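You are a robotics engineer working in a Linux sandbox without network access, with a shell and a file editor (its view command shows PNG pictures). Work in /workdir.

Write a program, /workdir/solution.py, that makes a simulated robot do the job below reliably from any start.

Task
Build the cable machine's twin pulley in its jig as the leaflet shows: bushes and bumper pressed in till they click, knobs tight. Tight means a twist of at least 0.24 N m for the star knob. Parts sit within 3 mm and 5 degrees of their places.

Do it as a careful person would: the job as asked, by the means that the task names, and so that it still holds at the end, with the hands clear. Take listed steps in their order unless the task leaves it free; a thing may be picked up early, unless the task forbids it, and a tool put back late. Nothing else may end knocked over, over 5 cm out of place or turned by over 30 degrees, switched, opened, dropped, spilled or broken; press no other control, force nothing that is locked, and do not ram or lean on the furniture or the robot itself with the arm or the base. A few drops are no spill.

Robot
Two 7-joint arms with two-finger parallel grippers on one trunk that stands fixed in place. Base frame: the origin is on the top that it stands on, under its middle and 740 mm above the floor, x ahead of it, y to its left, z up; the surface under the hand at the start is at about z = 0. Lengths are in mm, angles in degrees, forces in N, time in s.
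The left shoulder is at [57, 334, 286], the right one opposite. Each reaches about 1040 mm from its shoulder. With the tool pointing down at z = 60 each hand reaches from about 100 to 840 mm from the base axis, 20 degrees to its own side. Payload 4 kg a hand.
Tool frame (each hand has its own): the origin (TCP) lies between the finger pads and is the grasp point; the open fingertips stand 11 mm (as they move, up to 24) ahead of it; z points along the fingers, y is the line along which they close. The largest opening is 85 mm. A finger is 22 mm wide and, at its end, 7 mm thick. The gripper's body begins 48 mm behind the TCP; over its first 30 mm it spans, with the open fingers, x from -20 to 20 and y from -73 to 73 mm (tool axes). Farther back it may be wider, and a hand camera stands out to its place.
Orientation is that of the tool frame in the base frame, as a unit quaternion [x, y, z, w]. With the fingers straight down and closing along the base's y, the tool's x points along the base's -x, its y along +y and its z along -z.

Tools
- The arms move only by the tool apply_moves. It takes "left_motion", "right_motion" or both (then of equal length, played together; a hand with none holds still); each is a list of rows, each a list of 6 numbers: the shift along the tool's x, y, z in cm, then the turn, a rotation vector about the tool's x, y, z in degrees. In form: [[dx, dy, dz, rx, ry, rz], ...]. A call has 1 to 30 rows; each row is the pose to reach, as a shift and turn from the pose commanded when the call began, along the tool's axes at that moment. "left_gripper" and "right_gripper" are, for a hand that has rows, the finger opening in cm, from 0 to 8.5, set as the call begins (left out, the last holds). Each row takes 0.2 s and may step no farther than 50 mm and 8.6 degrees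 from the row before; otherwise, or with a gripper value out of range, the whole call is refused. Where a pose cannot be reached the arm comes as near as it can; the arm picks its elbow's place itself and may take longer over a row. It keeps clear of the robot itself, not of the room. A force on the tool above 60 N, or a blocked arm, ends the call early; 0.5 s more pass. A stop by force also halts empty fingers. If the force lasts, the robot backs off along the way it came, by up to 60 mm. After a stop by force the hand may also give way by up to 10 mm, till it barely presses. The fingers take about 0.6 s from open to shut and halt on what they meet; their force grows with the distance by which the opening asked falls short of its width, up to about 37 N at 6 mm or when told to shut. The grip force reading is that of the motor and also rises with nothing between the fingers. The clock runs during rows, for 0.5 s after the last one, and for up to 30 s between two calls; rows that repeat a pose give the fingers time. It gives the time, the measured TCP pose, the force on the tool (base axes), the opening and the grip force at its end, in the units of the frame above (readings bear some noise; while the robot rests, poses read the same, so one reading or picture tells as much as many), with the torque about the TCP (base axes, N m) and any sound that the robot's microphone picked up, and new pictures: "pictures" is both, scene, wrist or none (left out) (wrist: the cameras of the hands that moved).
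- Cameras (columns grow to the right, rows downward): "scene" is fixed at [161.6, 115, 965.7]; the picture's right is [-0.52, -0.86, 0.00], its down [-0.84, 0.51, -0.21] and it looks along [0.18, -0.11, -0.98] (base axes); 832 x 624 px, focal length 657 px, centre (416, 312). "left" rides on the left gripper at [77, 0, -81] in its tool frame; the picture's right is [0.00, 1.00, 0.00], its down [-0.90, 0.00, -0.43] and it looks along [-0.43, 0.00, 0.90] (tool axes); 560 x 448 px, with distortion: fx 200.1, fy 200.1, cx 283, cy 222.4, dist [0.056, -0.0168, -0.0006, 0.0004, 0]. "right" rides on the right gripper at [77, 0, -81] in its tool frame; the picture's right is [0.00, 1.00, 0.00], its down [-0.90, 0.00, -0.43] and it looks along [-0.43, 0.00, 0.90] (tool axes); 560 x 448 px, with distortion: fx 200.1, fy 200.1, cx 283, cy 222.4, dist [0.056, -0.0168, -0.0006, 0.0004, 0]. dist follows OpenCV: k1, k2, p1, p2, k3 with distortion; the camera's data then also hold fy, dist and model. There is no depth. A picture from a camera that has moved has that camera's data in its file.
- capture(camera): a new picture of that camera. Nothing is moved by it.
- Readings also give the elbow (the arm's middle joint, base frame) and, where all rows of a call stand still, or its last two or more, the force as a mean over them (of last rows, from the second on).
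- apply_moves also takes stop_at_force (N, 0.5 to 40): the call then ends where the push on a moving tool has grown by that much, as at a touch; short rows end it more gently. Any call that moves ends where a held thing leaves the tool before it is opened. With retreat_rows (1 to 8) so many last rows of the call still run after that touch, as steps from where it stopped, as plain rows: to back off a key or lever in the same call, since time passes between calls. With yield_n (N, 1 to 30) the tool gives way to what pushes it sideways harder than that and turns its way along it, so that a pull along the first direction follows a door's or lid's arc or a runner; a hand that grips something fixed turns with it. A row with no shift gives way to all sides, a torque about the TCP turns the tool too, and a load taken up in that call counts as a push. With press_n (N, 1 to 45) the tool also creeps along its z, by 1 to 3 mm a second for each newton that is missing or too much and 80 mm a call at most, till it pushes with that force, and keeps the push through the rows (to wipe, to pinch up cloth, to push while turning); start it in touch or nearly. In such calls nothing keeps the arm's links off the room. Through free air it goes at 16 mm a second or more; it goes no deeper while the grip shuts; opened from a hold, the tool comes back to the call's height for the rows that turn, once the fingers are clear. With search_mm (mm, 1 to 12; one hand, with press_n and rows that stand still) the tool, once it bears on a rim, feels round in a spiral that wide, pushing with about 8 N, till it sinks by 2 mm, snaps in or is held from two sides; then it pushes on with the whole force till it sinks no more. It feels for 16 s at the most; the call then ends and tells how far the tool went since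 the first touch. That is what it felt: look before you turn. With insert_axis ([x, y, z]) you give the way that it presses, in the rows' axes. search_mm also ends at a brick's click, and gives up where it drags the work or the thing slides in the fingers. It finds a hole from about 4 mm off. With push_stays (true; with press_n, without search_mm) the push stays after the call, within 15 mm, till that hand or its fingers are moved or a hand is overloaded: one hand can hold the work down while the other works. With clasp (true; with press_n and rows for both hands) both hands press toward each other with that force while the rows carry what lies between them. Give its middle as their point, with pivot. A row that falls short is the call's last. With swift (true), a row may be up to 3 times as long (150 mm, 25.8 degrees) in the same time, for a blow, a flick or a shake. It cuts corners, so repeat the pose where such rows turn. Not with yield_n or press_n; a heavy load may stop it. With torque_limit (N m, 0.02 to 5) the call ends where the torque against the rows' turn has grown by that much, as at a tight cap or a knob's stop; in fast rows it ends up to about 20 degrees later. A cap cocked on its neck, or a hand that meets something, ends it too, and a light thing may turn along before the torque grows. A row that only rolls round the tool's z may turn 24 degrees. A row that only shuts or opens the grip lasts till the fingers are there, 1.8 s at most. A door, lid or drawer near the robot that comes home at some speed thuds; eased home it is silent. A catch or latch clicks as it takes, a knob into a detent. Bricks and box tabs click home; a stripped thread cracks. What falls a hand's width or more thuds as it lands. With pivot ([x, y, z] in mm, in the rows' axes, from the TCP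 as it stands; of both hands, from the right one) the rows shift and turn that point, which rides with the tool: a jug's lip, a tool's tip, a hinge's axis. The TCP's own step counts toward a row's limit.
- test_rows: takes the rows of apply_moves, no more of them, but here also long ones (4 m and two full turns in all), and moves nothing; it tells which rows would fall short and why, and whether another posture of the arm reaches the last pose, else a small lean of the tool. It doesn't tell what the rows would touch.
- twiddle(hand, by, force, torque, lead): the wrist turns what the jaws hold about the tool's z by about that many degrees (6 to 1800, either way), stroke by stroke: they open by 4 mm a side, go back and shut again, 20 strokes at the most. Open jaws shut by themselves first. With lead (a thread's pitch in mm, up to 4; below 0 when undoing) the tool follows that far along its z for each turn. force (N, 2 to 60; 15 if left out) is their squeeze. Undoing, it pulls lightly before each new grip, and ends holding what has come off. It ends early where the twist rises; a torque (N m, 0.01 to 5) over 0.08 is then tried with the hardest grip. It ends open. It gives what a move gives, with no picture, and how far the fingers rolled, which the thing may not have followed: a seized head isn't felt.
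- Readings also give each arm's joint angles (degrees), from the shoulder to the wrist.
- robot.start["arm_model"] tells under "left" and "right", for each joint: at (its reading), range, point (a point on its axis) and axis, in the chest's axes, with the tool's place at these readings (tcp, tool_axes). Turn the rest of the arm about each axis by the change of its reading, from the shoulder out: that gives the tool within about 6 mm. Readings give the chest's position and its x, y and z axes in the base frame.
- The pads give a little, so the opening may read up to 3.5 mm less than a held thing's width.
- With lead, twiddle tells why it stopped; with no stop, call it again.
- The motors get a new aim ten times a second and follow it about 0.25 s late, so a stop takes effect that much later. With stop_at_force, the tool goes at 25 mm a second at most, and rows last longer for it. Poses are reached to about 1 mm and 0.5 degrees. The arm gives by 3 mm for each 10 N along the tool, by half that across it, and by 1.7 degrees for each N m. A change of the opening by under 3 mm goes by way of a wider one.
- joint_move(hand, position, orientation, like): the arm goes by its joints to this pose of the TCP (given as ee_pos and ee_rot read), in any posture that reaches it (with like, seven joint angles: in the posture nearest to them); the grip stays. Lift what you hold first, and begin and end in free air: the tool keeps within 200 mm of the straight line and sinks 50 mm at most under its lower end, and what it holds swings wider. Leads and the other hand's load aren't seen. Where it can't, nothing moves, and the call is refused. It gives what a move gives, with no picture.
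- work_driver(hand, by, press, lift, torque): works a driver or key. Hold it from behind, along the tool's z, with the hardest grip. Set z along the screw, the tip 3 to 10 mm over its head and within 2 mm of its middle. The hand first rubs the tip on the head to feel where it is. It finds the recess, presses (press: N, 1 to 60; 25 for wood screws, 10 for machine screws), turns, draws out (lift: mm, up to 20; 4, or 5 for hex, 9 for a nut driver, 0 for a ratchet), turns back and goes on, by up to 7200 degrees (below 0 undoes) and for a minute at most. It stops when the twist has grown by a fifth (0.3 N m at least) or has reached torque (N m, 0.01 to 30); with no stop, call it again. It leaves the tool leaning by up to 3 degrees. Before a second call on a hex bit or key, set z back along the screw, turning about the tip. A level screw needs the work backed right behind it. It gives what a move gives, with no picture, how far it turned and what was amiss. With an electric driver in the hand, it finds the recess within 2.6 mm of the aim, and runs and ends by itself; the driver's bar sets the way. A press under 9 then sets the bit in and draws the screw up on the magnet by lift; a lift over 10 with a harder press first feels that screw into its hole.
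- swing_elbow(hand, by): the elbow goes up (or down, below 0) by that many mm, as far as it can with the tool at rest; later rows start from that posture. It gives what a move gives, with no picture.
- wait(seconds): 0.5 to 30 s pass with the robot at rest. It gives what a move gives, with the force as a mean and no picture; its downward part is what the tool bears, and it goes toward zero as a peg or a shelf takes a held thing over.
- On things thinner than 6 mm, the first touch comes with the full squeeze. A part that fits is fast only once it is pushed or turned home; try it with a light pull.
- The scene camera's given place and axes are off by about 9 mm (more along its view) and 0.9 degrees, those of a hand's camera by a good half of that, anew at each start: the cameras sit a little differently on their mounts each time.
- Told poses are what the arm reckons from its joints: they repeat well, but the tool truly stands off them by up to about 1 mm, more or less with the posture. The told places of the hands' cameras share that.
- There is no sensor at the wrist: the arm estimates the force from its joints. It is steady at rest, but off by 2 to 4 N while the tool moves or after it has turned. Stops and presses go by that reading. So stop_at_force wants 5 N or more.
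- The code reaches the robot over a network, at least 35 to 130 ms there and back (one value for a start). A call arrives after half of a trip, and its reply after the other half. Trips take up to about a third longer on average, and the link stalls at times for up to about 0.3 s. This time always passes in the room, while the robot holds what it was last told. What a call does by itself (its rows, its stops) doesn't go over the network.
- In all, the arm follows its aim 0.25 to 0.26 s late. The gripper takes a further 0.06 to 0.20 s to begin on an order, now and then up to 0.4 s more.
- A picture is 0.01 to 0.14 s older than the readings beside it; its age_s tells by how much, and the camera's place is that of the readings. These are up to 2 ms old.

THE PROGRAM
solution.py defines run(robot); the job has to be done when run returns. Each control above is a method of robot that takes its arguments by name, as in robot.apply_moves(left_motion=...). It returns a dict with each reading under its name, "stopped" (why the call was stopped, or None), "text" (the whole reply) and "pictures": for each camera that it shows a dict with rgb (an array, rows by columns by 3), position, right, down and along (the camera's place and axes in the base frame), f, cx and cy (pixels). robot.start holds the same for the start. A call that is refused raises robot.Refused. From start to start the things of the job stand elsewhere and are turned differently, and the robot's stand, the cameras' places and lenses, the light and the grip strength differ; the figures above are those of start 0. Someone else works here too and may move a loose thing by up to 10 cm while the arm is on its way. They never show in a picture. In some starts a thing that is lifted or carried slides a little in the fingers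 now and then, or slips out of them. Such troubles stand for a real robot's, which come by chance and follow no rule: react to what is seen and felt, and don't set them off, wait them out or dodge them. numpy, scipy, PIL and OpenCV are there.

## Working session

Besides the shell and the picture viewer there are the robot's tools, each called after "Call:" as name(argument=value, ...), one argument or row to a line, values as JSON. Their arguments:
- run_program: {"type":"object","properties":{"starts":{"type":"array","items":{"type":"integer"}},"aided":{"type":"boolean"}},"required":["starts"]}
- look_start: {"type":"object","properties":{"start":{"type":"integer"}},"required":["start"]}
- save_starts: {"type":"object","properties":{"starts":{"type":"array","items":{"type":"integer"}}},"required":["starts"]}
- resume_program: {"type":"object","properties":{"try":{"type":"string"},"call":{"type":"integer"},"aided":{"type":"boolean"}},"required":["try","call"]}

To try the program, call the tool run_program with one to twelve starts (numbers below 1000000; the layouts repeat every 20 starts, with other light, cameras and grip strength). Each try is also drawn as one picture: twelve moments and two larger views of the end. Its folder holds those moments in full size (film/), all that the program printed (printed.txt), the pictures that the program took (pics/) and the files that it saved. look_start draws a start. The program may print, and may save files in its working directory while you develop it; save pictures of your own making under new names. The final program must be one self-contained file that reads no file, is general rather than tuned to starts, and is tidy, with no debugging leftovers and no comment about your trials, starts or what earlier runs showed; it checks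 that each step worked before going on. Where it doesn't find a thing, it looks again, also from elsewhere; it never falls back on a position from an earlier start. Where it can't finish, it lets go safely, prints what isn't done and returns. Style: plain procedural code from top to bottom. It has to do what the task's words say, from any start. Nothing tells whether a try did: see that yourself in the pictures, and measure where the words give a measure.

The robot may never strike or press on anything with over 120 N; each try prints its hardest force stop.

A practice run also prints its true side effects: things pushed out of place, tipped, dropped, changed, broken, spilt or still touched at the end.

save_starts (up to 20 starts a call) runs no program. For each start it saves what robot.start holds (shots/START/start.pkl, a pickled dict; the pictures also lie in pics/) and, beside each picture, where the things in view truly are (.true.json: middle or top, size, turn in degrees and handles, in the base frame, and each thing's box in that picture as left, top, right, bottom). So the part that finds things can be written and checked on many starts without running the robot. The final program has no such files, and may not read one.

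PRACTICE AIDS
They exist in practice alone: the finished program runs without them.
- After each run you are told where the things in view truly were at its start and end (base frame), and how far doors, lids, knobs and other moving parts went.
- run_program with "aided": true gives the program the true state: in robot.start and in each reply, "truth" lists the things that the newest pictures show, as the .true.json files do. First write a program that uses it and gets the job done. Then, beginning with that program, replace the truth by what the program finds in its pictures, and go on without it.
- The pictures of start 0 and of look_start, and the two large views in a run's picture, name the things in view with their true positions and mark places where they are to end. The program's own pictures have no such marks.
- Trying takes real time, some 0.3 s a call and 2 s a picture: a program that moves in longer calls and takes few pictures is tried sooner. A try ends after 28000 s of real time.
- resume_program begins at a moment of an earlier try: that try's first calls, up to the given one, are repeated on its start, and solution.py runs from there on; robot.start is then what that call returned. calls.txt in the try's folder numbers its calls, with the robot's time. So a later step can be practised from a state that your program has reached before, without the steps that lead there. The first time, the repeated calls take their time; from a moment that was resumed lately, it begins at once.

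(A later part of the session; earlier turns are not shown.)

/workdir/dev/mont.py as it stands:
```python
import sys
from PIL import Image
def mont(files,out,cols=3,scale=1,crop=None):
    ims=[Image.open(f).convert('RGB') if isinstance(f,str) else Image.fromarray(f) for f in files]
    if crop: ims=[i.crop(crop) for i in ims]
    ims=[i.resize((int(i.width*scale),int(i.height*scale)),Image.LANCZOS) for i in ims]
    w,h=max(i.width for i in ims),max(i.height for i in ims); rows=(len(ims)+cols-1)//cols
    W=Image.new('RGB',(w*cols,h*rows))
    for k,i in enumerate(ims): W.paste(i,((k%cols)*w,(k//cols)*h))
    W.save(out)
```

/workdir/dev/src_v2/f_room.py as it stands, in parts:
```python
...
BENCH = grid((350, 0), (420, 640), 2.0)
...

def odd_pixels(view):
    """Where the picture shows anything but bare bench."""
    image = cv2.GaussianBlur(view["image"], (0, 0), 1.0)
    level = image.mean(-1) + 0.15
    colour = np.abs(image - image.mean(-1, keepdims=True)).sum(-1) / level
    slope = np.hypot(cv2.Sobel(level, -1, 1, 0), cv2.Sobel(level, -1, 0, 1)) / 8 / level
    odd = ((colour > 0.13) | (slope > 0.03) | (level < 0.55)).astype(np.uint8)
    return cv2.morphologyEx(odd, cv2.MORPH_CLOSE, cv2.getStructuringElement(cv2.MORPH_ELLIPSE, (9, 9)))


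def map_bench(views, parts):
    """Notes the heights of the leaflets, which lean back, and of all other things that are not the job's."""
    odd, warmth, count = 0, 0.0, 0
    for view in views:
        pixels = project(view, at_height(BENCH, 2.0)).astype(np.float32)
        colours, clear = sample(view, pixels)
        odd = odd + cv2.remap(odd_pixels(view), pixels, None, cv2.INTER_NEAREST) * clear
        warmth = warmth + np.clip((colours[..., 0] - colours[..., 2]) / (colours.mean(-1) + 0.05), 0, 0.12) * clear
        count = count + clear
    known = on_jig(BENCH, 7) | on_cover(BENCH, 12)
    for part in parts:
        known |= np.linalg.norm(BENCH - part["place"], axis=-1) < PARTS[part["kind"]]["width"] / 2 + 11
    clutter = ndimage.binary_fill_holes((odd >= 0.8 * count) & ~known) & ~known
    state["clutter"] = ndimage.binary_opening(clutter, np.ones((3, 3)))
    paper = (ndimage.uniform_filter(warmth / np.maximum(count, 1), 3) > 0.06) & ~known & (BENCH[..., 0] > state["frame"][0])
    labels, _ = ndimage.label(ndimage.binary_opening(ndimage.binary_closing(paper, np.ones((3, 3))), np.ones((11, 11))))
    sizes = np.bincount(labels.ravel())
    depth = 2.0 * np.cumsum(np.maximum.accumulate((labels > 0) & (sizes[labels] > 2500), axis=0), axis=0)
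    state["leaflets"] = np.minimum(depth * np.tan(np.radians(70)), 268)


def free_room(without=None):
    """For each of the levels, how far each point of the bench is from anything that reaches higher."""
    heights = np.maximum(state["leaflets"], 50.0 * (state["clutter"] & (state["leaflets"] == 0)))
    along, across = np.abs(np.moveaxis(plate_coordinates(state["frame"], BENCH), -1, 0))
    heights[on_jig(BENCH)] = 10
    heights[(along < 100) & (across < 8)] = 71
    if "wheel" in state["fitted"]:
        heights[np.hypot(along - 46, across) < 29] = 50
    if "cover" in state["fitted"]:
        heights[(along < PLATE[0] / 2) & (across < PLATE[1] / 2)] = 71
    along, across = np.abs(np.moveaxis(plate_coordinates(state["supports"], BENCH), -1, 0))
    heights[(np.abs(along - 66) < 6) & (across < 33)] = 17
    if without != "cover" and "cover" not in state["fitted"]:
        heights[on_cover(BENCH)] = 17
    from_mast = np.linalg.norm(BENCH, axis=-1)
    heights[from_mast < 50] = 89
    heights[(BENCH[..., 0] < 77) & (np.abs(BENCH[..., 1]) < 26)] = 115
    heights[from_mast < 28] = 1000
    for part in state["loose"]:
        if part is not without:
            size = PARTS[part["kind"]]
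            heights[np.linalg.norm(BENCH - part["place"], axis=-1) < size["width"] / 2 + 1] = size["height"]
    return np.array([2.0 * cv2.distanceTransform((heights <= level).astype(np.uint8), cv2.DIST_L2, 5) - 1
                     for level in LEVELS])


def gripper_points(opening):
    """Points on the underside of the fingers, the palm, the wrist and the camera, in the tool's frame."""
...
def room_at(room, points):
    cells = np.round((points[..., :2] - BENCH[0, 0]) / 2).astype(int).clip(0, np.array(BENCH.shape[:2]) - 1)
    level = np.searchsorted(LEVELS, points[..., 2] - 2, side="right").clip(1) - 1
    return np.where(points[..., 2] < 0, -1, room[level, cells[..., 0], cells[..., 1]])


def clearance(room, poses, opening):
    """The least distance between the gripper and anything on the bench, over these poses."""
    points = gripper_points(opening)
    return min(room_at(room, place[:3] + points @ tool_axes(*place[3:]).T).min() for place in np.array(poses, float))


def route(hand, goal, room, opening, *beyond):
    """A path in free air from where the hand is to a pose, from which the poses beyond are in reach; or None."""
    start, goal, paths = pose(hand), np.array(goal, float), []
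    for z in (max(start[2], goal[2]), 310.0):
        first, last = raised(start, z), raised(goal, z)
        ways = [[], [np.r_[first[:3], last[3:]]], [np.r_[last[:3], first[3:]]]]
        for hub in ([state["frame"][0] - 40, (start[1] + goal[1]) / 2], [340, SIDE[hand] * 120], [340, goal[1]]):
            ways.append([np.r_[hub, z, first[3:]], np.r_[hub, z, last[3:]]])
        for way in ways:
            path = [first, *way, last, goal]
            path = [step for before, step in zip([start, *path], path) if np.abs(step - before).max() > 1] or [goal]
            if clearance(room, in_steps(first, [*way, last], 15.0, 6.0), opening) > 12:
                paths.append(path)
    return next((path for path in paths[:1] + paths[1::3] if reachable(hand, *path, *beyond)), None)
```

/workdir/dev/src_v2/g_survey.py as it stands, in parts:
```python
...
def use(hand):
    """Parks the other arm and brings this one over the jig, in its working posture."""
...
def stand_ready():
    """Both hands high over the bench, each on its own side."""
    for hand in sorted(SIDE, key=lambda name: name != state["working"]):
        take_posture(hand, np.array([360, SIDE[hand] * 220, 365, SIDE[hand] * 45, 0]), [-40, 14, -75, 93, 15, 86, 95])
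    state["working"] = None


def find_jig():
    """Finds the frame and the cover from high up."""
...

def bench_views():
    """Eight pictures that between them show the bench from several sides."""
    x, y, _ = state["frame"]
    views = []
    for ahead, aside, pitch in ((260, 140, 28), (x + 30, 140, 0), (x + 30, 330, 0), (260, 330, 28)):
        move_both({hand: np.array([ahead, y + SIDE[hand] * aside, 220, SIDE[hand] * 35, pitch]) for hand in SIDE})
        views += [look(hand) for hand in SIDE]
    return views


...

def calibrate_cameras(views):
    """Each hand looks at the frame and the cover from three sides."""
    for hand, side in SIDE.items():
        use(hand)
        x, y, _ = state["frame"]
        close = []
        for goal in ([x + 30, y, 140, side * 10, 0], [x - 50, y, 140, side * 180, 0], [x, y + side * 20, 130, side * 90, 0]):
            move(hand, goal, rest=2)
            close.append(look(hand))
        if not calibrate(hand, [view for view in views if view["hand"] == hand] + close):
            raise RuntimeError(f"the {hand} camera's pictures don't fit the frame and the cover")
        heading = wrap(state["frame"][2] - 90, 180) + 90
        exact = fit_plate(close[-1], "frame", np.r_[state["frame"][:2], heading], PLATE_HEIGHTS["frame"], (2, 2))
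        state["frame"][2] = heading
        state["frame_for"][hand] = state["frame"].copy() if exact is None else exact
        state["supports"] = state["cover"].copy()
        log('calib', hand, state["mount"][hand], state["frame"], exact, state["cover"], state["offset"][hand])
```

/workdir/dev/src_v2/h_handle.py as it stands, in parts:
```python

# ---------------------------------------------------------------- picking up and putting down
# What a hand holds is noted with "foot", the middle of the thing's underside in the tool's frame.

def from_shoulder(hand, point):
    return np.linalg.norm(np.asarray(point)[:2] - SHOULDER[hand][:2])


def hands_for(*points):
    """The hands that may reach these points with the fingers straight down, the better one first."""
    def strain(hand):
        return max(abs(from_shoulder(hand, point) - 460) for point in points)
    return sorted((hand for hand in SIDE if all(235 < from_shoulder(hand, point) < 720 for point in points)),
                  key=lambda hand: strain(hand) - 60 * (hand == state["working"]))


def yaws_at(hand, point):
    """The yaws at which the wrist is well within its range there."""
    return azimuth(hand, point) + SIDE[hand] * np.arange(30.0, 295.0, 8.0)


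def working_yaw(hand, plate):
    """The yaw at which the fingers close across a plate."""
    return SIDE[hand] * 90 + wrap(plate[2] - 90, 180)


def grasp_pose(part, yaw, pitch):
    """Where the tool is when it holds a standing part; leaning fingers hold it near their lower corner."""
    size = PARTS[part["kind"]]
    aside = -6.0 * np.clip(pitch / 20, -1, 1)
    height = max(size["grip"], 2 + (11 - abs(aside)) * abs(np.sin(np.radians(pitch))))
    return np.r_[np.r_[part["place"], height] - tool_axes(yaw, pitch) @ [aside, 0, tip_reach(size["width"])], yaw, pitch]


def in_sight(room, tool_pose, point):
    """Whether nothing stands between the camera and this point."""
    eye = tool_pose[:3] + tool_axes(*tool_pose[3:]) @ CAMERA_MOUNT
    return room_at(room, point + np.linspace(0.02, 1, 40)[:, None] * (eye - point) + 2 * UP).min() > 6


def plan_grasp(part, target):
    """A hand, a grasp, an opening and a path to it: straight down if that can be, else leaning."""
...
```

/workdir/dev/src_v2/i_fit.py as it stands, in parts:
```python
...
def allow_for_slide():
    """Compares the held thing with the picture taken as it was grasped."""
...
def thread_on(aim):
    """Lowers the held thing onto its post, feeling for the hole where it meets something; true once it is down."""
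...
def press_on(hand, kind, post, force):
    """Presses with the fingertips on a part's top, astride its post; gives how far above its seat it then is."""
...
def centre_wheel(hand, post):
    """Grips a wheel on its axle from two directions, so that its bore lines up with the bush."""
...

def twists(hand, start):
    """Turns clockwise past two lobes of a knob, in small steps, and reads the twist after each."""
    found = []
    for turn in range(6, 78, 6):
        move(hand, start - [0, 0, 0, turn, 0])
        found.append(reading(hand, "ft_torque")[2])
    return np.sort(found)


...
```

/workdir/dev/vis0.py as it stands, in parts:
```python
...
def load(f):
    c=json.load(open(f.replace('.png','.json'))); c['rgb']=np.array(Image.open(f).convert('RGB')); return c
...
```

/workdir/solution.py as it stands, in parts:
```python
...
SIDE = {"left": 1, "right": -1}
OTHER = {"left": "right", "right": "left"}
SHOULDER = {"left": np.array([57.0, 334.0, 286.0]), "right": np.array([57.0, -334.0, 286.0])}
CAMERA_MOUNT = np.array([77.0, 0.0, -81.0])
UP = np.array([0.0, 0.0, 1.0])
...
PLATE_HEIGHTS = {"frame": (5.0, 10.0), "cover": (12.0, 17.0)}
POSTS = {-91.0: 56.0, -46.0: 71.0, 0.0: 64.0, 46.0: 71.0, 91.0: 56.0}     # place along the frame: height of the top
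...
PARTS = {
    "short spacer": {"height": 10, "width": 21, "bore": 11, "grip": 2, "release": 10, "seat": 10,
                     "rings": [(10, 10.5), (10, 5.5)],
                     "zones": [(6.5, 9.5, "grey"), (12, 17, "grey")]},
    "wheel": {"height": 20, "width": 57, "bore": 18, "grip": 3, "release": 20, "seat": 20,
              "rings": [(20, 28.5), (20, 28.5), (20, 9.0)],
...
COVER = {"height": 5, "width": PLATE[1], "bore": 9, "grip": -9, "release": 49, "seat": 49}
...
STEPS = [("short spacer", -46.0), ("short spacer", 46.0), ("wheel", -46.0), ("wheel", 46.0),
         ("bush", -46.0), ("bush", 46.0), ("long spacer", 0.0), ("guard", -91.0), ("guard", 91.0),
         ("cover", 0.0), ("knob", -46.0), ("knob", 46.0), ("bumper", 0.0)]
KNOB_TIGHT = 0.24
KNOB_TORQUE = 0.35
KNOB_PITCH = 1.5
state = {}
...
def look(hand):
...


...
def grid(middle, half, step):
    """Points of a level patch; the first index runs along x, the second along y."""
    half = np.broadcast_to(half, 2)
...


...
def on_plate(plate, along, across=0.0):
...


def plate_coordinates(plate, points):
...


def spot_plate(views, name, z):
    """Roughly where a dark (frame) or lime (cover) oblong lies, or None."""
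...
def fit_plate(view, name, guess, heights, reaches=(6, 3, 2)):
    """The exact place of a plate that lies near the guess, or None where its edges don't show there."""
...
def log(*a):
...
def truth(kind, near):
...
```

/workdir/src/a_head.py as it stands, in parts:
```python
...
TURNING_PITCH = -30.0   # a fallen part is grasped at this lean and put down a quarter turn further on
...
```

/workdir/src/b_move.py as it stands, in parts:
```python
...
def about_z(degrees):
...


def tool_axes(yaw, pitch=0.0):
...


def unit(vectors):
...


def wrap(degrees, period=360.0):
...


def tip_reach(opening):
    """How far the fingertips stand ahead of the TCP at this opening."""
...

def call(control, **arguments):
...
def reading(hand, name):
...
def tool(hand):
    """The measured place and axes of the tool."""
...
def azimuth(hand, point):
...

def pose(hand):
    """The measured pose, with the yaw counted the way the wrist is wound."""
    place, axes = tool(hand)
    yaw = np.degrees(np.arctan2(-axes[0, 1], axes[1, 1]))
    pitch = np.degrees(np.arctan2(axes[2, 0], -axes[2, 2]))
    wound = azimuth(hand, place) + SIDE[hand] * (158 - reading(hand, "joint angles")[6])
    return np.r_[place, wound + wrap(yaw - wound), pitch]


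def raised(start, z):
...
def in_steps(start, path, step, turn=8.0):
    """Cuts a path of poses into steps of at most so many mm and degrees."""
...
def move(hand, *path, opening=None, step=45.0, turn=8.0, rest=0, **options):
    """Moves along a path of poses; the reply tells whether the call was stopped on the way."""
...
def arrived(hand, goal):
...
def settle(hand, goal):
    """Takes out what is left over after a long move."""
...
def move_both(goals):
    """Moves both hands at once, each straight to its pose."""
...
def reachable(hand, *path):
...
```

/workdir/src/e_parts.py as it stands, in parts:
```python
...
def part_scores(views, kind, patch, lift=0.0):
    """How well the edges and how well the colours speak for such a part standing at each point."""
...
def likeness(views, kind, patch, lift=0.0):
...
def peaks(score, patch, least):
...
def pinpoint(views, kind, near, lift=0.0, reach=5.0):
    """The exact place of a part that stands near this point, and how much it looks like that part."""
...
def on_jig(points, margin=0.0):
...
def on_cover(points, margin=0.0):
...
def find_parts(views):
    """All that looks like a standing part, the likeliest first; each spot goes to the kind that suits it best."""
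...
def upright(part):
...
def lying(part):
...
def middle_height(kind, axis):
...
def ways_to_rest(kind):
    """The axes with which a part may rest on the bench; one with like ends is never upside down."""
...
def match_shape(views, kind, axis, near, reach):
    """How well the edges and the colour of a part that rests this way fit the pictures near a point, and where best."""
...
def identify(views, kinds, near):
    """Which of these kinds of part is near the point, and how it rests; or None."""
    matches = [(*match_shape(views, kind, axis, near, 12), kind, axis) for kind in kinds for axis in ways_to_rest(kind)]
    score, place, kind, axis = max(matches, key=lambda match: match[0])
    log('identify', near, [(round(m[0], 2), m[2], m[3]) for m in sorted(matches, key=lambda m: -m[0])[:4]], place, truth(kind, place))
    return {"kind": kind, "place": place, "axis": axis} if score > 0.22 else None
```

```bash
cd /workdir && python3 - <<'E'
def sub(f,a,b,n=1):
    s=open(f).read(); assert s.count(a)>=1,(f,a); open(f,'w').write(s.replace(a,b,n))
sub('src/e_parts.py','if score > 0.22 else None','if score > (0.27 if abs(axis[2]) < 0.9 else 0.36) else None')
f='src/f_room.py'
sub(f,'''        known |= np.linalg.norm(BENCH - part["place"], axis=-1) < PARTS[part["kind"]]["width"] / 2 + 11
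''','''        known |= np.linalg.norm(BENCH - part["place"], axis=-1) < extent(part)[0] + 11
''')
sub(f,'''            size = PARTS[part["kind"]]
            heights[np.linalg.norm(BENCH - part["place"], axis=-1) < size["width"] / 2 + 1] = size["height"]
''','''            radius, top = extent(part)
            heights[np.linalg.norm(BENCH - part["place"], axis=-1) < radius + 1] = top
''')
sub(f,'''def odd_pixels(view):''','''def extent(part):
    """The radius and the height of the room that a part takes up."""
    width, height = PARTS[part["kind"]]["width"], PARTS[part["kind"]]["height"]
    return (np.hypot(width, height) / 2, width) if lying(part) else (width / 2, height)


def odd_pixels(view):''')
s=open(f).read(); i=s.index('def route(')
s=s[:i]+'''def route(hand, goal, room, opening, *beyond):
    """A path in free air from where the hand is to a pose, from which the poses beyond are in reach; or None."""
    start, goal = pose(hand), np.array(goal, float)
    hubs = [[state["frame"][0] - 40, (start[1] + goal[1]) / 2], [340, SIDE[hand] * 120], [340, goal[1]]]
    for z in dict.fromkeys([max(start[2], goal[2]), max(goal[2], 150.0), 310.0]):
        first, last = raised(start, z), raised(goal, z)
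        ways = [[], [np.r_[first[:3], last[3:]]], [np.r_[last[:3], first[3:]]]]
        ways += [[np.r_[hub, z, first[3:]], np.r_[hub, z, last[3:]]] for hub in hubs]
        ways = [way for way in ways if clearance(room, in_steps(first, [*way, last], 15.0, 6.0), opening) > 12]
        for way in ways[::3] if z < start[2] - 1 and clearance(room, [first], opening) > 12 or z >= start[2] - 1 else []:
            path = [first, *way, last, goal]
            path = [step for before, step in zip([start, *path], path) if np.abs(step - before).max() > 1] or [goal]
            if reachable(hand, *path, *beyond):
                return path
    return None
'''
s=s.replace('''        for way in ways[::3] if z < start[2] - 1 and clearance(room, [first], opening) > 12 or z >= start[2] - 1 else []:
''','''        for way in ways[::3]:
''')
open(f,'w').write(s)

f='src/g_survey.py'
s=open(f).read(); i=s.index('def bench_views'); j=s.index('def calibrate_cameras')
s=s[:i]+'''def bench_views(elsewhere=False):
    """Eight pictures that between them show the bench from several sides."""
    x, y, _ = state["frame"]
    stands = [(260, 140, 35, 28), (x + 30, 140, 35, 0), (x + 30, 330, 35, 0), (260, 330, 35, 28)]
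    if elsewhere:
        stands = [(300, 190, 10, 35), (x - 20, 190, 75, 0), (x - 10, 290, 110, 0), (290, 290, 70, 20)]
    views = []
    for ahead, aside, yaw, pitch in stands:
        move_both({hand: np.array([ahead, y + SIDE[hand] * aside, 220, SIDE[hand] * yaw, pitch]) for hand in SIDE})
        views += [look(hand) for hand in SIDE]
    return views


def missing():
    """The kinds of which fewer parts are known than are still wanted."""
    return [kind for kind in PARTS if sum(part["kind"] == kind for part in state["loose"]) < state["wanted"].count(kind)]


def take_stock(views):
    """Notes where the wanted parts stand, and what else is on the bench."""
    for part in find_parts(views):
        if part["kind"] in missing():
            state["loose"].append(part)
    map_bench(views, state["loose"])
    state["first_clutter"] = ndimage.binary_dilation(state["clutter"], iterations=3)


def examine(spot):
    """Looks closely at a spot from three sides, and notes a missing part that is there."""
    hand = min(SIDE, key=lambda name: abs(from_shoulder(name, spot) - 460))
    easy = SHOULDER[hand][:2] + [370, -SIDE[hand] * 220]
    use(hand)
    room, views = free_room(), []
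    for turn in (70, 160, 250):
        for share in (0, 0.25, 0.5):
            point = spot + share * (easy - spot)
            path = route(hand, np.r_[point, 110 + 120 * share, azimuth(hand, point) + SIDE[hand] * turn, 0], room, 60)
            if path:
                move(hand, *path, opening=60, rest=2)
                views.append(look(hand))
                break
    part = identify(views, missing(), spot) if views else None
    if part:
        state["loose"].append(part)


def new_spots():
    """The middles of the things of a part's size that weren't on the bench at first."""
    labels, count = ndimage.label(state["clutter"] & ~state["first_clutter"] & (state["leaflets"] < 40))
    blobs = [BENCH[labels == label] for label in range(1, count + 1)]
    return [blob.mean(0) for blob in blobs if 20 < len(blob) < 1200]


def survey(elsewhere=False):
    """Looks the bench over again, and closely at whatever may be a part that has moved or fallen."""
    stand_ready()
    views = bench_views(elsewhere)
    found = find_parts(views)
    state["loose"] = [part for part in state["loose"] if upright(part) and any(
        other["kind"] == part["kind"] and np.linalg.norm(other["place"] - part["place"]) < 7 for other in found)]
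    map_bench(views, state["loose"])
    spots = [part["place"] for part in found if part["kind"] in missing()]
    if state["lost_at"] is not None:
        spots = sorted(spots + new_spots(), key=lambda spot: np.linalg.norm(spot - state["lost_at"]))
    log('survey', missing(), np.round(spots[:10]).tolist())
    seen = [part["place"] for part in state["loose"]]
    for spot in spots[:12]:
        if missing() and all(np.linalg.norm(spot - other) > 12 for other in seen):
            examine(spot)
            seen.append(spot)
    map_bench(views, state["loose"])


'''+s[j:]
open(f,'w').write(s)

f='src/h_handle.py'
s=open(f).read()
sub('src/b_move.py','''def pose(hand):''','''def from_shoulder(hand, point):
    return np.linalg.norm(np.asarray(point)[:2] - SHOULDER[hand][:2])


def pose(hand):''')
s='''

# ---------------------------------------------------------------- picking up and putting down
# What a hand holds is noted with "foot", the point on which it is to rest, in the tool's frame,
# and with "pitch", the tool's lean at which it rests so.

def hands_for(*points):
    """The hands that may reach these points with the fingers straight down, the better one first."""
    def stretch(hand):
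        return max(abs(from_shoulder(hand, point) - 460) for point in points)
    return sorted((hand for hand in SIDE if all(235 < from_shoulder(hand, point) < 720 for point in points)),
                  key=lambda hand: stretch(hand) - 60 * (hand == state["working"]))


def strain(hand, goal):
    """How awkward a pose is for the arm; infinite where it isn't worth trying."""
    wrist = goal[:3] - 280 * tool_axes(*goal[3:])[:, 2]
    own, other = from_shoulder(hand, wrist), from_shoulder(OTHER[hand], wrist)
    if not 235 < own < 720 or other < 130:
        return np.inf
    return (max(abs(own - 470) - 130, 0) + max(200 - other, 0)) / 12 + abs(goal[3] - SIDE[hand] * 90) / 30 + abs(goal[4]) / 8


def yaws_at(hand, point):
    """The yaws at which the wrist is well within its range there."""
    return azimuth(hand, point) + SIDE[hand] * np.arange(30.0, 295.0, 8.0)


def working_yaw(hand, plate):
    """The yaw at which the fingers close across a plate."""
    return SIDE[hand] * 90 + wrap(plate[2] - 90, 180)


def heading_of(part):
    return np.degrees(np.arctan2(part["axis"][1], part["axis"][0]))


def grasp_yaws(hand, part, pitch):
    """A lying part is grasped across its axis; to be stood up, with the fingers leaning toward its foot."""
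    yaws = yaws_at(hand, part["place"])
    if not lying(part):
        return yaws
    across = heading_of(part) + np.arange(-540, 541, 360 if pitch == TURNING_PITCH else 180)
    return across[(across >= yaws.min()) & (across <= yaws.max())]


def next_foot(part, yaw, pitch):
    """The point on which a part will rest when it is put down from this grasp, and the tool's lean then."""
    size = PARTS[part["kind"]]
    middle = np.r_[part["place"], middle_height(part["kind"], part["axis"])]
    if pitch != TURNING_PITCH:
        return raised(middle, 0), pitch
    if lying(part):
        return middle - part["axis"] * size["height"] / 2, pitch + 90 - size.get("tilt", 0)
    return middle + about_z(yaw)[:, 0] * size["width"] / 2, pitch + 90


def grasp_pose(part, yaw, pitch):
    """Where the tool is when it holds a part, so that the fingers clear the bench then and at the putting down."""
    size, axes, lean = PARTS[part["kind"]], tool_axes(yaw, pitch), abs(np.sin(np.radians(pitch)))
    point = next_foot(part, yaw, pitch)[0]
    if pitch == TURNING_PITCH:
        point = point - about_z(yaw)[:, 0] * (np.clip(size["grip"], 3, 7) if lying(part) else 3)
        aside, height = -11.0, 2 + 22 * lean
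    else:
        aside = -6.0 * np.clip(pitch / 20, -1, 1)
        height = max(size["grip"] * upright(part), 2 + (11 - abs(aside)) * lean)
    return np.r_[raised(point, height) - axes @ [aside, 0, tip_reach(size["width"])], yaw, pitch]


def in_sight(room, tool_pose, point):
    """Whether nothing stands between the camera and this point."""
    eye = tool_pose[:3] + tool_axes(*tool_pose[3:]) @ CAMERA_MOUNT
    return room_at(room, point + np.linspace(0.02, 1, 40)[:, None] * (eye - point) + 2 * UP).min() > 6


def plan_grasp(part, target):
    """A hand, a grasp, an opening and a path to it: one that rights a fallen part, else straight down, else leaning."""
    size, room, tried = PARTS[part["kind"]], free_room(part), list(part.get("failed", []))
    hands = dict.fromkeys(hands_for(part["place"], target) + hands_for(part["place"]) + list(SIDE))
    for pitches in [[TURNING_PITCH]] * (not upright(part)) + [[0], [15, -15, 28, -25], [42, 55]]:
        for hand in hands:
            options = []
            for goal in [grasp_pose(part, yaw, pitch) for pitch in pitches for yaw in grasp_yaws(hand, part, pitch)]:
                for opening in (size["width"] + 16, size["width"] + 8):
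                    gap = clearance(room, [goal], opening)
                    if gap > 2 and strain(hand, goal) < np.inf:
                        seen = in_sight(room, goal + [0, 0, 70, 0, 0], np.r_[part["place"], extent(part)[1]])
                        options.append((min(gap, 14) + opening / 3 + 20 * seen - strain(hand, goal), goal, opening))
            limit = len(tried) + 4
            for _, goal, opening in sorted(options, key=lambda option: -option[0]):
                if len(tried) < limit and all(name != hand or np.abs(goal - other)[3:].max() > 12 for name, other in tried):
                    tried.append((hand, goal))
                    use(hand)
                    path = route(hand, raised(goal, 150), room, opening, goal)
                    if path:
                        return hand, goal, opening, path
    return None


def close_on(hand, width):
    """Shuts the fingers; true if they then hold something of about this width."""
    move(hand, pose(hand), opening=0, rest=1)
    return width - 8 < reading(hand, "opening") < width + 4


def note_held(hand, kind, foot, pitch, yaw):
    place, axes = tool(hand)
    state["held"] = {"kind": kind, "hand": hand, "foot": axes.T @ (foot - place) * [1, 0, 1], "pitch": pitch, "yaw": yaw,
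                     "opening": reading(hand, "opening"), "view": look(hand)}


def still_held():
    held = state["held"]
    if held and reading(held["hand"], "opening") < held["opening"] - 8:
        log('LOST', held["kind"], pose(held["hand"]), state["reply"]["text"][:200])
        state.update(held=None, lost_at=pose(held["hand"])[:2])
    return state["held"] is not None


def let_go(hand, opening, z=150.0):
    move(hand, pose(hand), opening=opening, rest=1)
    move(hand, raised(pose(hand), max(z, pose(hand)[2])))
    state["held"] = None


def forget(part):
    state["loose"] = [other for other in state["loose"] if other is not part]


def look_for(view, part):
    """Corrects a part's place from a close look; where it has gone from there, looks for it round about."""
    if upright(part):
        place, score = pinpoint([view], part["kind"], part["place"])
    else:
        score, place = match_shape([view], part["kind"], part["axis"], part["place"], 5)
    log('look', part["kind"], part["place"], place, score)
    if score > (0.26 if upright(part) else 0.2):
        part["place"] = place
        return True
    patch = grid(part["place"], 150, 1.0)
    others = [other["place"] for other in state["loose"] if other is not part]
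    spots = [place for _, place in peaks(likeness([view], part["kind"], patch), patch, 0.4)
             if not on_jig(place) and not on_cover(place, -6) and all(np.linalg.norm(place - other) > 10 for other in others)]
    log('moved', spots)
    if spots and upright(part):
        part["place"] = spots[0]
    else:
        forget(part)
    return False


def grasp(hand, part, goal, opening):
    """Goes down over a part and shuts the fingers on it; true if they then hold it."""
    above = goal + [0, 0, 36 - 16 * upright(part) + max(PARTS[part["kind"]]["height"] - 20, 0) / 2, 0, 0]
    move(hand, above, rest=1)
    settle(hand, above)
    stopped = move(hand, goal, step=5, stop_at_force=8)["stopped"]
    if stopped or not arrived(hand, goal) or not close_on(hand, PARTS[part["kind"]]["width"]):
        log('grasp failed', state["reply"]["text"][:300])
        let_go(hand, opening)
        return False
    turn = wrap(SIDE[hand] * 60 + 180 - heading_of(part)) if lying(part) and goal[4] != TURNING_PITCH else 0
    note_held(hand, part["kind"], *next_foot(part, *goal[3:]), goal[3] + turn)
    state["held"]["upright"] = upright(part)
    log('closed', reading(hand, "opening"), pose(hand), state["held"]["foot"], truth(part["kind"], goal))
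    forget(part)
    move(hand, raised(pose(hand), goal[2] + 90), step=25)
    return still_held()


def pick_up(part, target):
    """Grasps and lifts a part; true if it is then in the hand."""
    plan = plan_grasp(part, target)
    if plan is None and "cover" not in state["fitted"] and on_cover(part["place"], 15):
        shift_cover(-np.sign(plate_coordinates(state["supports"], part["place"])[0]))
        plan = plan_grasp(part, target)
    if plan is None:
        raise RuntimeError(f"no way to reach the {part['kind']}")
    hand, goal, opening, path = plan
    way_back = [*path[::-1], pose(hand)]
    log('plan', hand, goal, opening, len(path))
    move(hand, *path, goal + [0, 0, 70, 0, 0], opening=opening, rest=2)
    if not arrived(hand, goal + [0, 0, 70, 0, 0]):
        log('NOT ARRIVED', pose(hand))
        part.setdefault("failed", []).append((hand, goal))
        state["working"] = None
        return False
    if look_for(look(hand), part):
        goal = grasp_pose(part, *goal[3:])
        if not grasp(hand, part, goal, opening):
            part["misses"] = part.get("misses", 0) + 1
            if part["misses"] > 1:
                part.setdefault("failed", []).append((hand, goal))
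    if goal[4]:
        move(hand, *way_back, step=35)
    return still_held()


def holding_at(point, z, yaw):
    """The pose at which the held thing has its foot at this point and height."""
    held = state["held"]
    return np.r_[np.r_[point[:2], z] - tool_axes(yaw, held["pitch"]) @ held["foot"], yaw, held["pitch"]]


def set_down(hand, goal):
    """Lowers the held thing until it bears on what is under it."""
    move(hand, goal + [0, 0, 18, 0, 0], step=30, rest=1)
    if still_held():
        settle(hand, goal + [0, 0, 18, 0, 0])
        move(hand, goal - [0, 0, 1, 0, 0], step=3, stop_at_force=5)
    return still_held()


def put_down():
    """Sets the held part on a free spot within easy reach."""
    held, room = state["held"], free_room()
    hand, opening = held["hand"], PARTS[held["kind"]]["width"] + 12
    spots = BENCH[::8, ::8].reshape(-1, 2)
    merit = np.minimum(room[0, ::8, ::8].ravel(), 70) - np.linalg.norm(spots - pose(hand)[:2], axis=1) / 12
    easy = (np.abs(np.linalg.norm(spots - SHOULDER[hand][:2], axis=1) - 400) < 110) & (spots[:, 0] > 170)
    easy &= (spots[:, 0] < state["frame"][0] + 40) & (np.abs(spots[:, 1] - state["frame"][1]) < 330)
    for spot in spots[np.argsort(-(merit - 1000 * ~easy))[:60:3]]:
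        goals = [holding_at(spot, 0, yaw) for yaw in yaws_at(hand, spot)[::2]]
        goals = [goal for goal in goals if strain(hand, goal) < np.inf and clearance(room, [goal], opening) > 6]
        goals.sort(key=lambda goal: strain(hand, goal) + abs(wrap(goal[3] - held["yaw"])) / (60 if held["pitch"] else 10))
        for goal in goals[:4:2]:
            path = route(hand, goal + [0, 0, 90, 0, 0], room, opening, goal)
            if not path:
                continue
            way_back = [*path[::-1], pose(hand)]
            log('put down', goal, len(path))
            move(hand, *path, step=30)
            if arrived(hand, path[-1]) and set_down(hand, goal):
                log('  bears', pose(hand) - goal)
                let_go(hand, opening, path[-1][2])
                if held["upright"]:
                    state["loose"].append({"kind": held["kind"], "place": spot, "axis": UP})
                move(hand, *way_back * bool(goal[4]) or [pose(hand)])
                if not held["upright"]:
                    examine(spot)
                return
            move(hand, *way_back)
            if not still_held():
                return
    raise RuntimeError(f"no free spot for the {held['kind']}")


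def search(kind):
    """Looks for a missing part: once more, then from elsewhere, then under each end of the cover."""
    for trial in range(2 if "cover" in state["fitted"] else 4):
        if trial >= 2:
            shift_cover(1 if trial == 2 else -1)
        survey(elsewhere=trial == 1)
        if kind not in missing():
            return
    raise RuntimeError(f"a {kind} is nowhere to be seen")


def fetch(kind, target):
    """Ends with such a part upright in a hand that points straight down and reaches the target."""
    for _ in range(12):
        if kind in missing():
            search(kind)
        parts = [part for part in state["loose"] if part["kind"] == kind]
        part = min(parts, key=lambda part: np.linalg.norm(part["place"] - target) + 1000 * upright(part))
        if pick_up(part, target):
            held = state["held"]
            if held["upright"] and held["pitch"] == 0 and held["hand"] in hands_for(target):
                return
            put_down()
    raise RuntimeError(f"the {kind} can't be picked up")


def look_at_cover(hand):
    """Corrects the cover's place from a close look; gives the height of its underside, or None if it isn't there."""
    view = look(hand)
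    for underside in (PLATE_HEIGHTS["cover"][0], 0.0):
        cover = fit_plate(view, "cover", state["cover"], (underside, underside + COVER["height"]), (14, 8, 4, 2.5, 2))
        log('cover', state["cover"], cover, underside)
        if cover is not None:
            state["cover"] = cover
            return underside
    return None


def find_cover():
    for elsewhere in (False, True):
        stand_ready()
        cover = spot_plate(bench_views(elsewhere), "cover", 15)
        if cover is not None:
            state["cover"] = cover
            return
    raise RuntimeError("the cover is nowhere to be seen")


def fetch_cover():
    """Grasps the cover across its middle and lifts it."""
    opening = COVER["width"] + 8
    for _ in range(5):
        hand = (hands_for(state["cover"], state["frame"]) or hands_for(state["frame"]))[0]
        use(hand)
        path = route(hand, np.r_[state["cover"][:2], 130, working_yaw(hand, state["cover"]), 0], free_room("cover"), opening)
        if path is None:
            break
        move(hand, *path, opening=opening, rest=2)
        underside = look_at_cover(hand)
        if underside is None:
            find_cover()
            continue
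        cover = state["cover"]
        goal = np.r_[cover[:2], max(underside + COVER["grip"], 1) + tip_reach(COVER["width"]), working_yaw(hand, cover), 0]
        move(hand, goal + [0, 0, 18, 0, 0], rest=1)
        settle(hand, goal + [0, 0, 18, 0, 0])
        if move(hand, goal, step=5, stop_at_force=8)["stopped"] or not close_on(hand, COVER["width"]):
            let_go(hand, opening)
            continue
        note_held(hand, "cover", np.r_[cover[:2], underside], 0, goal[3])
        move(hand, raised(pose(hand), goal[2] + 80), step=20)
        if still_held():
            return
    raise RuntimeError("the cover can't be picked up")


def lay_cover(along):
    """Lays the held cover on its supports, so far along them from their middle."""
    hand, middle = state["held"]["hand"], on_plate(state["supports"], along)
    goal = holding_at(middle, PLATE_HEIGHTS["cover"][0], working_yaw(hand, state["supports"]))
    move(hand, raised(goal, pose(hand)[2]), step=20)
    if set_down(hand, goal):
        state["cover"] = np.r_[middle, state["supports"][2]]
        let_go(hand, COVER["width"] + 8)


def shift_cover(way):
    """Moves the cover along its supports, to bare what lies under one of its ends."""
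    fetch_cover()
    lay_cover(30 * way)
'''
s=s.replace('''    above = goal + [0, 0, 36 - 16 * upright(part) + max(PARTS[part["kind"]]["height"] - 20, 0) / 2, 0, 0]
''','''    above = goal + [0, 0, 27 if upright(part) else 40, 0, 0]
''')
s=s.replace('''                move(hand, *way_back * bool(goal[4]) or [pose(hand)])
''','''                if goal[4]:
                    move(hand, *way_back)
''')
open(f,'w').write(s)

f='src/i_fit.py'
s=open(f).read(); i=s.index('def twists')
s=s[:i]+'''def twists(hand, start, opening):
    """Turns clockwise from a pose in small steps with the fingers at this opening, and reads the twist after each."""
    move(hand, start)
    settle(hand, start)
    call("apply_moves", **{f"{hand}_motion": [[0] * 6] * 2, f"{hand}_gripper": opening / 10})
    found = [call("apply_moves", **{f"{hand}_motion": [[0, 0, 0, 0, 0, 4]]})[f"{hand}_ft_torque"][2] for _ in range(28)]
    call("apply_moves", **{f"{hand}_motion": [[0] * 6] * 2, f"{hand}_gripper": (PARTS["knob"]["width"] + 16) / 10})
    return np.array(found)


def tighten(hand, post):
    """Screws a knob down, then turns on with a light grip that slips before the thread is overloaded,
    and measures the twist. False if no knob is on the post."""
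    size = PARTS["knob"]
    opening, z = size["width"] + 16, size["seat"] + 6 + tip_reach(size["width"])
    start = np.r_[post, z, azimuth(hand, post) + SIDE[hand] * 160 + 110, 0]
    move(hand, pose(hand), opening=opening, rest=1)
    move(hand, np.r_[post, z + size["release"] - size["seat"] - 1, pose(hand)[3], 0], rest=1)
    if not close_on(hand, size["width"]):
        return False
    strength, twist = reading(hand, "finger_force"), 0.0
    for squeeze in (16, 18, 20, 22, 25):
        for _ in range(4 if twist < 0.2 else 0):
            reply = call("twiddle", hand=hand, by=1080, force=15, torque=KNOB_TORQUE, lead=KNOB_PITCH)
            log('  twiddle', round(pose(hand)[2] - z, 1), reply.get("fingers rolled"), reply["stopped"])
            if reply["stopped"]:
                break
        move(hand, pose(hand), opening=opening, rest=1)
        idle = twists(hand, start, opening)
        found = twists(hand, start, size["width"] - 0.8 - 6 * squeeze / strength) - idle
        twist = np.sort(found)[-3:].mean()
        log('  twist', squeeze, strength, twist, (100 * found).round().astype(int))
        log('  knob', look(hand) and truth("knob", post))
        if twist > (KNOB_TIGHT + KNOB_TORQUE) / 2:
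            return True
    raise RuntimeError("the knob doesn't get tight")


def seen_in_place(hand, kind, post):
    """Whether a picture shows the thing's edges where they belong."""
    view, size = look(hand), PARTS.get(kind, COVER)
    if kind == "cover":
        cover = fit_plate(view, "cover", state["frame_for"][hand], (size["seat"], size["seat"] + size["height"]), (3, 2))
        log('  seen', cover, truth(kind, post))
        return cover is not None and np.linalg.norm(cover[:2] - post) < 3
    patch = grid(post, size["width"] / 2 + 16, 0.5)
    edges = part_scores([view], kind, patch, size["seat"])[0]
    log('  seen', edges[np.linalg.norm(patch - post, axis=-1) < 2.5].max(), truth(kind, post))
    return edges[np.linalg.norm(patch - post, axis=-1) < 2.5].max() > 0.3


def press_home(hand, kind, post, force):
    """Presses a part down to its seat; false if there is none on the post."""
    excess = press_on(hand, kind, post, force)
    if kind == "bush" and excess > 2.5:
        centre_wheel(hand, post)
        excess = press_on(hand, kind, post, force)
    if excess > 2.5:
        raise RuntimeError(f"the {kind} is stuck on its post")
    return excess > -2.5


def put_back():
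    if state["held"]["kind"] == "cover":
        lay_cover(0)
    else:
        put_down()


def fit(kind, along):
    """Puts the held thing on its post; false if it has to be fetched anew."""
    size, hand = PARTS.get(kind, COVER), state["held"]["hand"]
    frame = state["frame_for"][hand]
    post, yaw = on_plate(frame, along), working_yaw(hand, frame)
    top = max(POSTS.values()) if kind == "cover" else POSTS[along]
    path = route(hand, holding_at(post, 92, yaw), free_room(), size["width"], holding_at(post, size["release"], yaw))
    if path:
        move(hand, *path, step=35, rest=1)
    if not path or not arrived(hand, path[-1]):
        if still_held():
            put_back()
        state["working"] = None
        return False
    down = still_held()
    if down:
        allow_for_slide()
        aim = holding_at(post, top + 8, yaw)
        move(hand, aim, step=10, rest=1)
        settle(hand, aim)
        down = still_held() and thread_on(aim)
    if still_held() and not down:
        move(hand, raised(pose(hand), aim[2] + 20), step=8)
        if still_held():
            put_back()
            return False
    state["held"] = None
    if kind == "knob":
        down = tighten(hand, post)
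    let_go(hand, size["width"] + (16 if kind == "knob" else 9), pose(hand)[2] + size["height"] - size["grip"] + 14)
    if kind in ("bush", "bumper"):
        down = press_home(hand, kind, post, 38)
    elif kind != "knob":
        move(hand, raised(pose(hand), 150), rest=2)
        down = down and seen_in_place(hand, kind, post) or press_home(hand, kind, post, 8)
    move(hand, raised(pose(hand), 150))
    if kind == "knob":
        state["working"] = None
    log('after', down)
    return down


def build():
    stand_ready()
    find_jig()
    views = bench_views()
    calibrate_cameras(views)
    take_stock(views)
    log('stock', missing(), [(p["kind"], p["place"].round().tolist()) for p in state["loose"]])
    for kind, along in STEPS:
        log('====', kind, along, state["reply"]["time_s"])
        for _ in range(4):
            if kind == "cover":
                fetch_cover()
            else:
                fetch(kind, on_plate(state["frame"], along))
            if fit(kind, along):
                break
        else:
            raise RuntimeError(f"the {kind} won't go on")
        state["wanted"].remove(kind)
        state["fitted"].append(kind)


def stand_clear():
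    """Sets down what is still held and takes both hands away from the work."""
    if still_held():
        hand = state["held"]["hand"]
        move(hand, raised(pose(hand), 20), step=5, stop_at_force=5)
        let_go(hand, reading(hand, "opening") + 10)
    stand_ready()


def run(robot):
    state.update(robot=robot, reply=robot.start, working=None, held=None, lost_at=None,
                 loose=[], fitted=[], wanted=[kind for kind, _ in STEPS], bleed={}, frame_for={},
                 offset={hand: np.zeros(3) for hand in SIDE}, mount={hand: np.zeros(6) for hand in SIDE})
    for stage in (build, stand_clear):
        try:
            stage()
        except (RuntimeError, robot.Refused) as trouble:
            print(f"Stopped: {trouble}.")
    if state["wanted"]:
        print(f"Not fitted: {', '.join(state['wanted'])}.")
'''
open(f,'w').write(s)
E
./build.sh && python3 -m pyflakes solution.py 2>&1 | head; wc -l solution.py
```

```text
python3.13: No module named pyflakes
1433 solution.py
```

```bash
cd /workdir && python3 - <<'E'
def sub(f,a,b,n=1):
    s=open(f).read(); assert s.count(a)>=1,(f,a); open(f,'w').write(s.replace(a,b,n))
sub('src/h_handle.py','''    else:
        forget(part)
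    return False''','''    else:
        forget(part)
        state["lost_at"] = part["place"]
    return False''')
E
cat > dev/exp.py <<'E'

# ---- experiment: drops
def which_start(robot):
    for n in range(20):
        s = _pk.load(open('/workdir/shots/%d/start.pkl' % n, 'rb'))
        if np.allclose(s['left_ee_pos'], robot.start['left_ee_pos'], atol=0.5) and np.allclose(s['right_ee_pos'], robot.start['right_ee_pos'], atol=0.5): return n
_DROPS = {1: ['knob', 'bumper', 'guard'], 3: ['bush', 'knob', 'bumper'], 4: ['bumper', 'knob', 'long spacer'], 2: ['bush', 'guard', 'bumper'], 5: ['long spacer', 'knob', 'bush'], 8: ['guard', 'bush', 'knob']}
_build = build
def build():
    n = which_start(state['robot']); log('START', n)
    if n not in _DROPS: return _build()
    stand_ready(); find_jig(); views = bench_views(); calibrate_cameras(views); take_stock(views)
    rng = np.random.default_rng(n)
    for kind in _DROPS[n]:
        log('====', kind, state["reply"]["time_s"])
        target = state['frame'][:2]
        try:
            fetch(kind, target)
            hand = state['held']['hand']; p = pose(hand)
            way = unit(state["frame"][:2] * [0.5, 1] - p[:2]); w = PARTS[kind]['width']
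            if kind in ('knob',):
                move(hand, p + np.r_[way * 36, 0, 0, 0], opening=w + 4, step=9, rest=2)
            else:
                q = p + np.r_[way * 20, -35, 0, 0]; q[4] = rng.uniform(50, 70)
                if reachable(hand, p + [0, 0, 0, 0, q[4]], q) and clearance(free_room(), [q], 60) > 5: move(hand, p + [0, 0, 0, 0, q[4]], q)
                move(hand, pose(hand), opening=w + 10, rest=3)
                move(hand, raised(pose(hand), 160), np.r_[p[:2], 160, p[3], 0])
            move(hand, pose(hand), opening=0, rest=2); still_held(); look(hand); log('DROP', kind, truth(kind, p))
            while kind in missing() or not all(upright(q) for q in state['loose']):
                fetch(kind, target); log('RECOVERED', state["reply"]["time_s"], truth(kind, pose(state['held']['hand'])))
                put_down()
        except RuntimeError as e:
            log('FAILED', e)
            if state['held']: return
            state['wanted'].remove(kind)
E
python3 - <<'E'
exec(open('dev/off.py').read())
state.update(pickle.load(open('runs/015_start3/state.pkl','rb'))); state['loose']=[]; room=free_room()
for kind in ('bush','guard','knob','bumper'):
    for ax in (ways_to_rest(kind)[25 if kind!='guard' else 5],-UP):
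        if kind=='guard' and ax[2]<0: continue
        part={'kind':kind,'place':np.array([250.,150]),'axis':ax}
        ys=grasp_yaws('left',part,TURNING_PITCH); y=ys[len(ys)//3]
        g=grasp_pose(part,y,TURNING_PITCH); foot,p2=next_foot(part,y,TURNING_PITCH); A=tool_axes(*g[3:]); w=PARTS[kind]['width']
        state['held']={'foot':A.T@(foot-g[:3]),'pitch':p2}
        h=holding_at([250,150],0,y); B=tool_axes(*h[3:])
        low=lambda g:(g[:3]+gripper_points(w)@tool_axes(*g[3:]).T)[:,2].min()
        low2=lambda g:(g[:3]+gripper_points(w+16)@tool_axes(*g[3:]).T)[:,2].min()
        print(kind,ax,len(ys),g,'low %.1f %.1f'%(low(g),low2(g)),'clear',clearance(room,[g],w+16),'strain %.1f'%strain('left',g),'->',h,'low %.1f'%low(h),'axis',B@A.T@ax,'%.1f'%strain('left',h), state['held']['foot'])
E
```

```text
bush [-0.63 -0.75  0.17] 1 [240.4  138.56  28.62  50.   -30.  ] low 2.0 3.4 clear 59.331787 strain 7.0 -> [259.42 161.23  31.74  50.    50.  ] low 7.6 axis [-0.  0.  1.] 7.6 [-14.9    0.    31.63]
bush [-0. -0. -1.] 34 [246.57 137.75  28.62  74.37 -30.  ] low 2.0 3.4 clear 57.0 strain 4.3 -> [253.94 164.07  24.72  74.37  60.  ] low 3.0 axis [-0.27 -0.96 -0.  ] 13.9 [-14.1    0.    25.02]
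guard [0.77 0.64 0.  ] 1 [257.2  156.04  28.92 220.   -30.  ] low 2.0 2.8 clear 44.18759 strain 9.8 -> [233.74 136.36  28.9  220.    60.  ] low 7.0 axis [0. 0. 1.] 11.8 [-14.41  -0.    32.83]
knob [-0.64 -0.77  0.  ] 1 [240.1  138.2   28.07  50.   -30.  ] low 2.0 3.9 clear 59.0 strain 7.0 -> [258.08 159.63  24.4   50.    60.  ] low 3.0 axis [-0. -0.  1.] 8.8 [-14.85   0.    23.08]
knob [-0. -0. -1.] 34 [247.74 141.91  28.07  74.37 -30.  ] low 2.0 3.9 clear 51.0 strain 4.3 -> [255.14 168.36  24.4   74.37  60.  ] low 3.0 axis [-0.27 -0.96 -0.  ] 13.7 [-11.6   -0.    28.71]
bumper [-0.64 -0.77  0.  ] 1 [239.85 137.9   28.76  50.   -30.  ] low 2.0 3.2 clear 59.331787 strain 7.0 -> [261.67 163.91  24.8   50.    60.  ] low 3.0 axis [-0. -0.  1.] 8.8 [-12.4    0.    28.12]
bumper [-0. -0. -1.] 34 [246.15 136.23  28.76  74.37 -30.  ] low 2.0 3.2 clear 59.0 strain 4.3 -> [255.32 169.03  24.8   74.37  60.  ] low 3.0 axis [-0.27 -0.96 -0.  ] 13.7 [-11.6   -0.    29.51]
```

```bash
cd /workdir && cat src/*.py dev/rec.py dev/exp.py > solution.py && python3 -m py_compile solution.py
```

```text
(no output)
```

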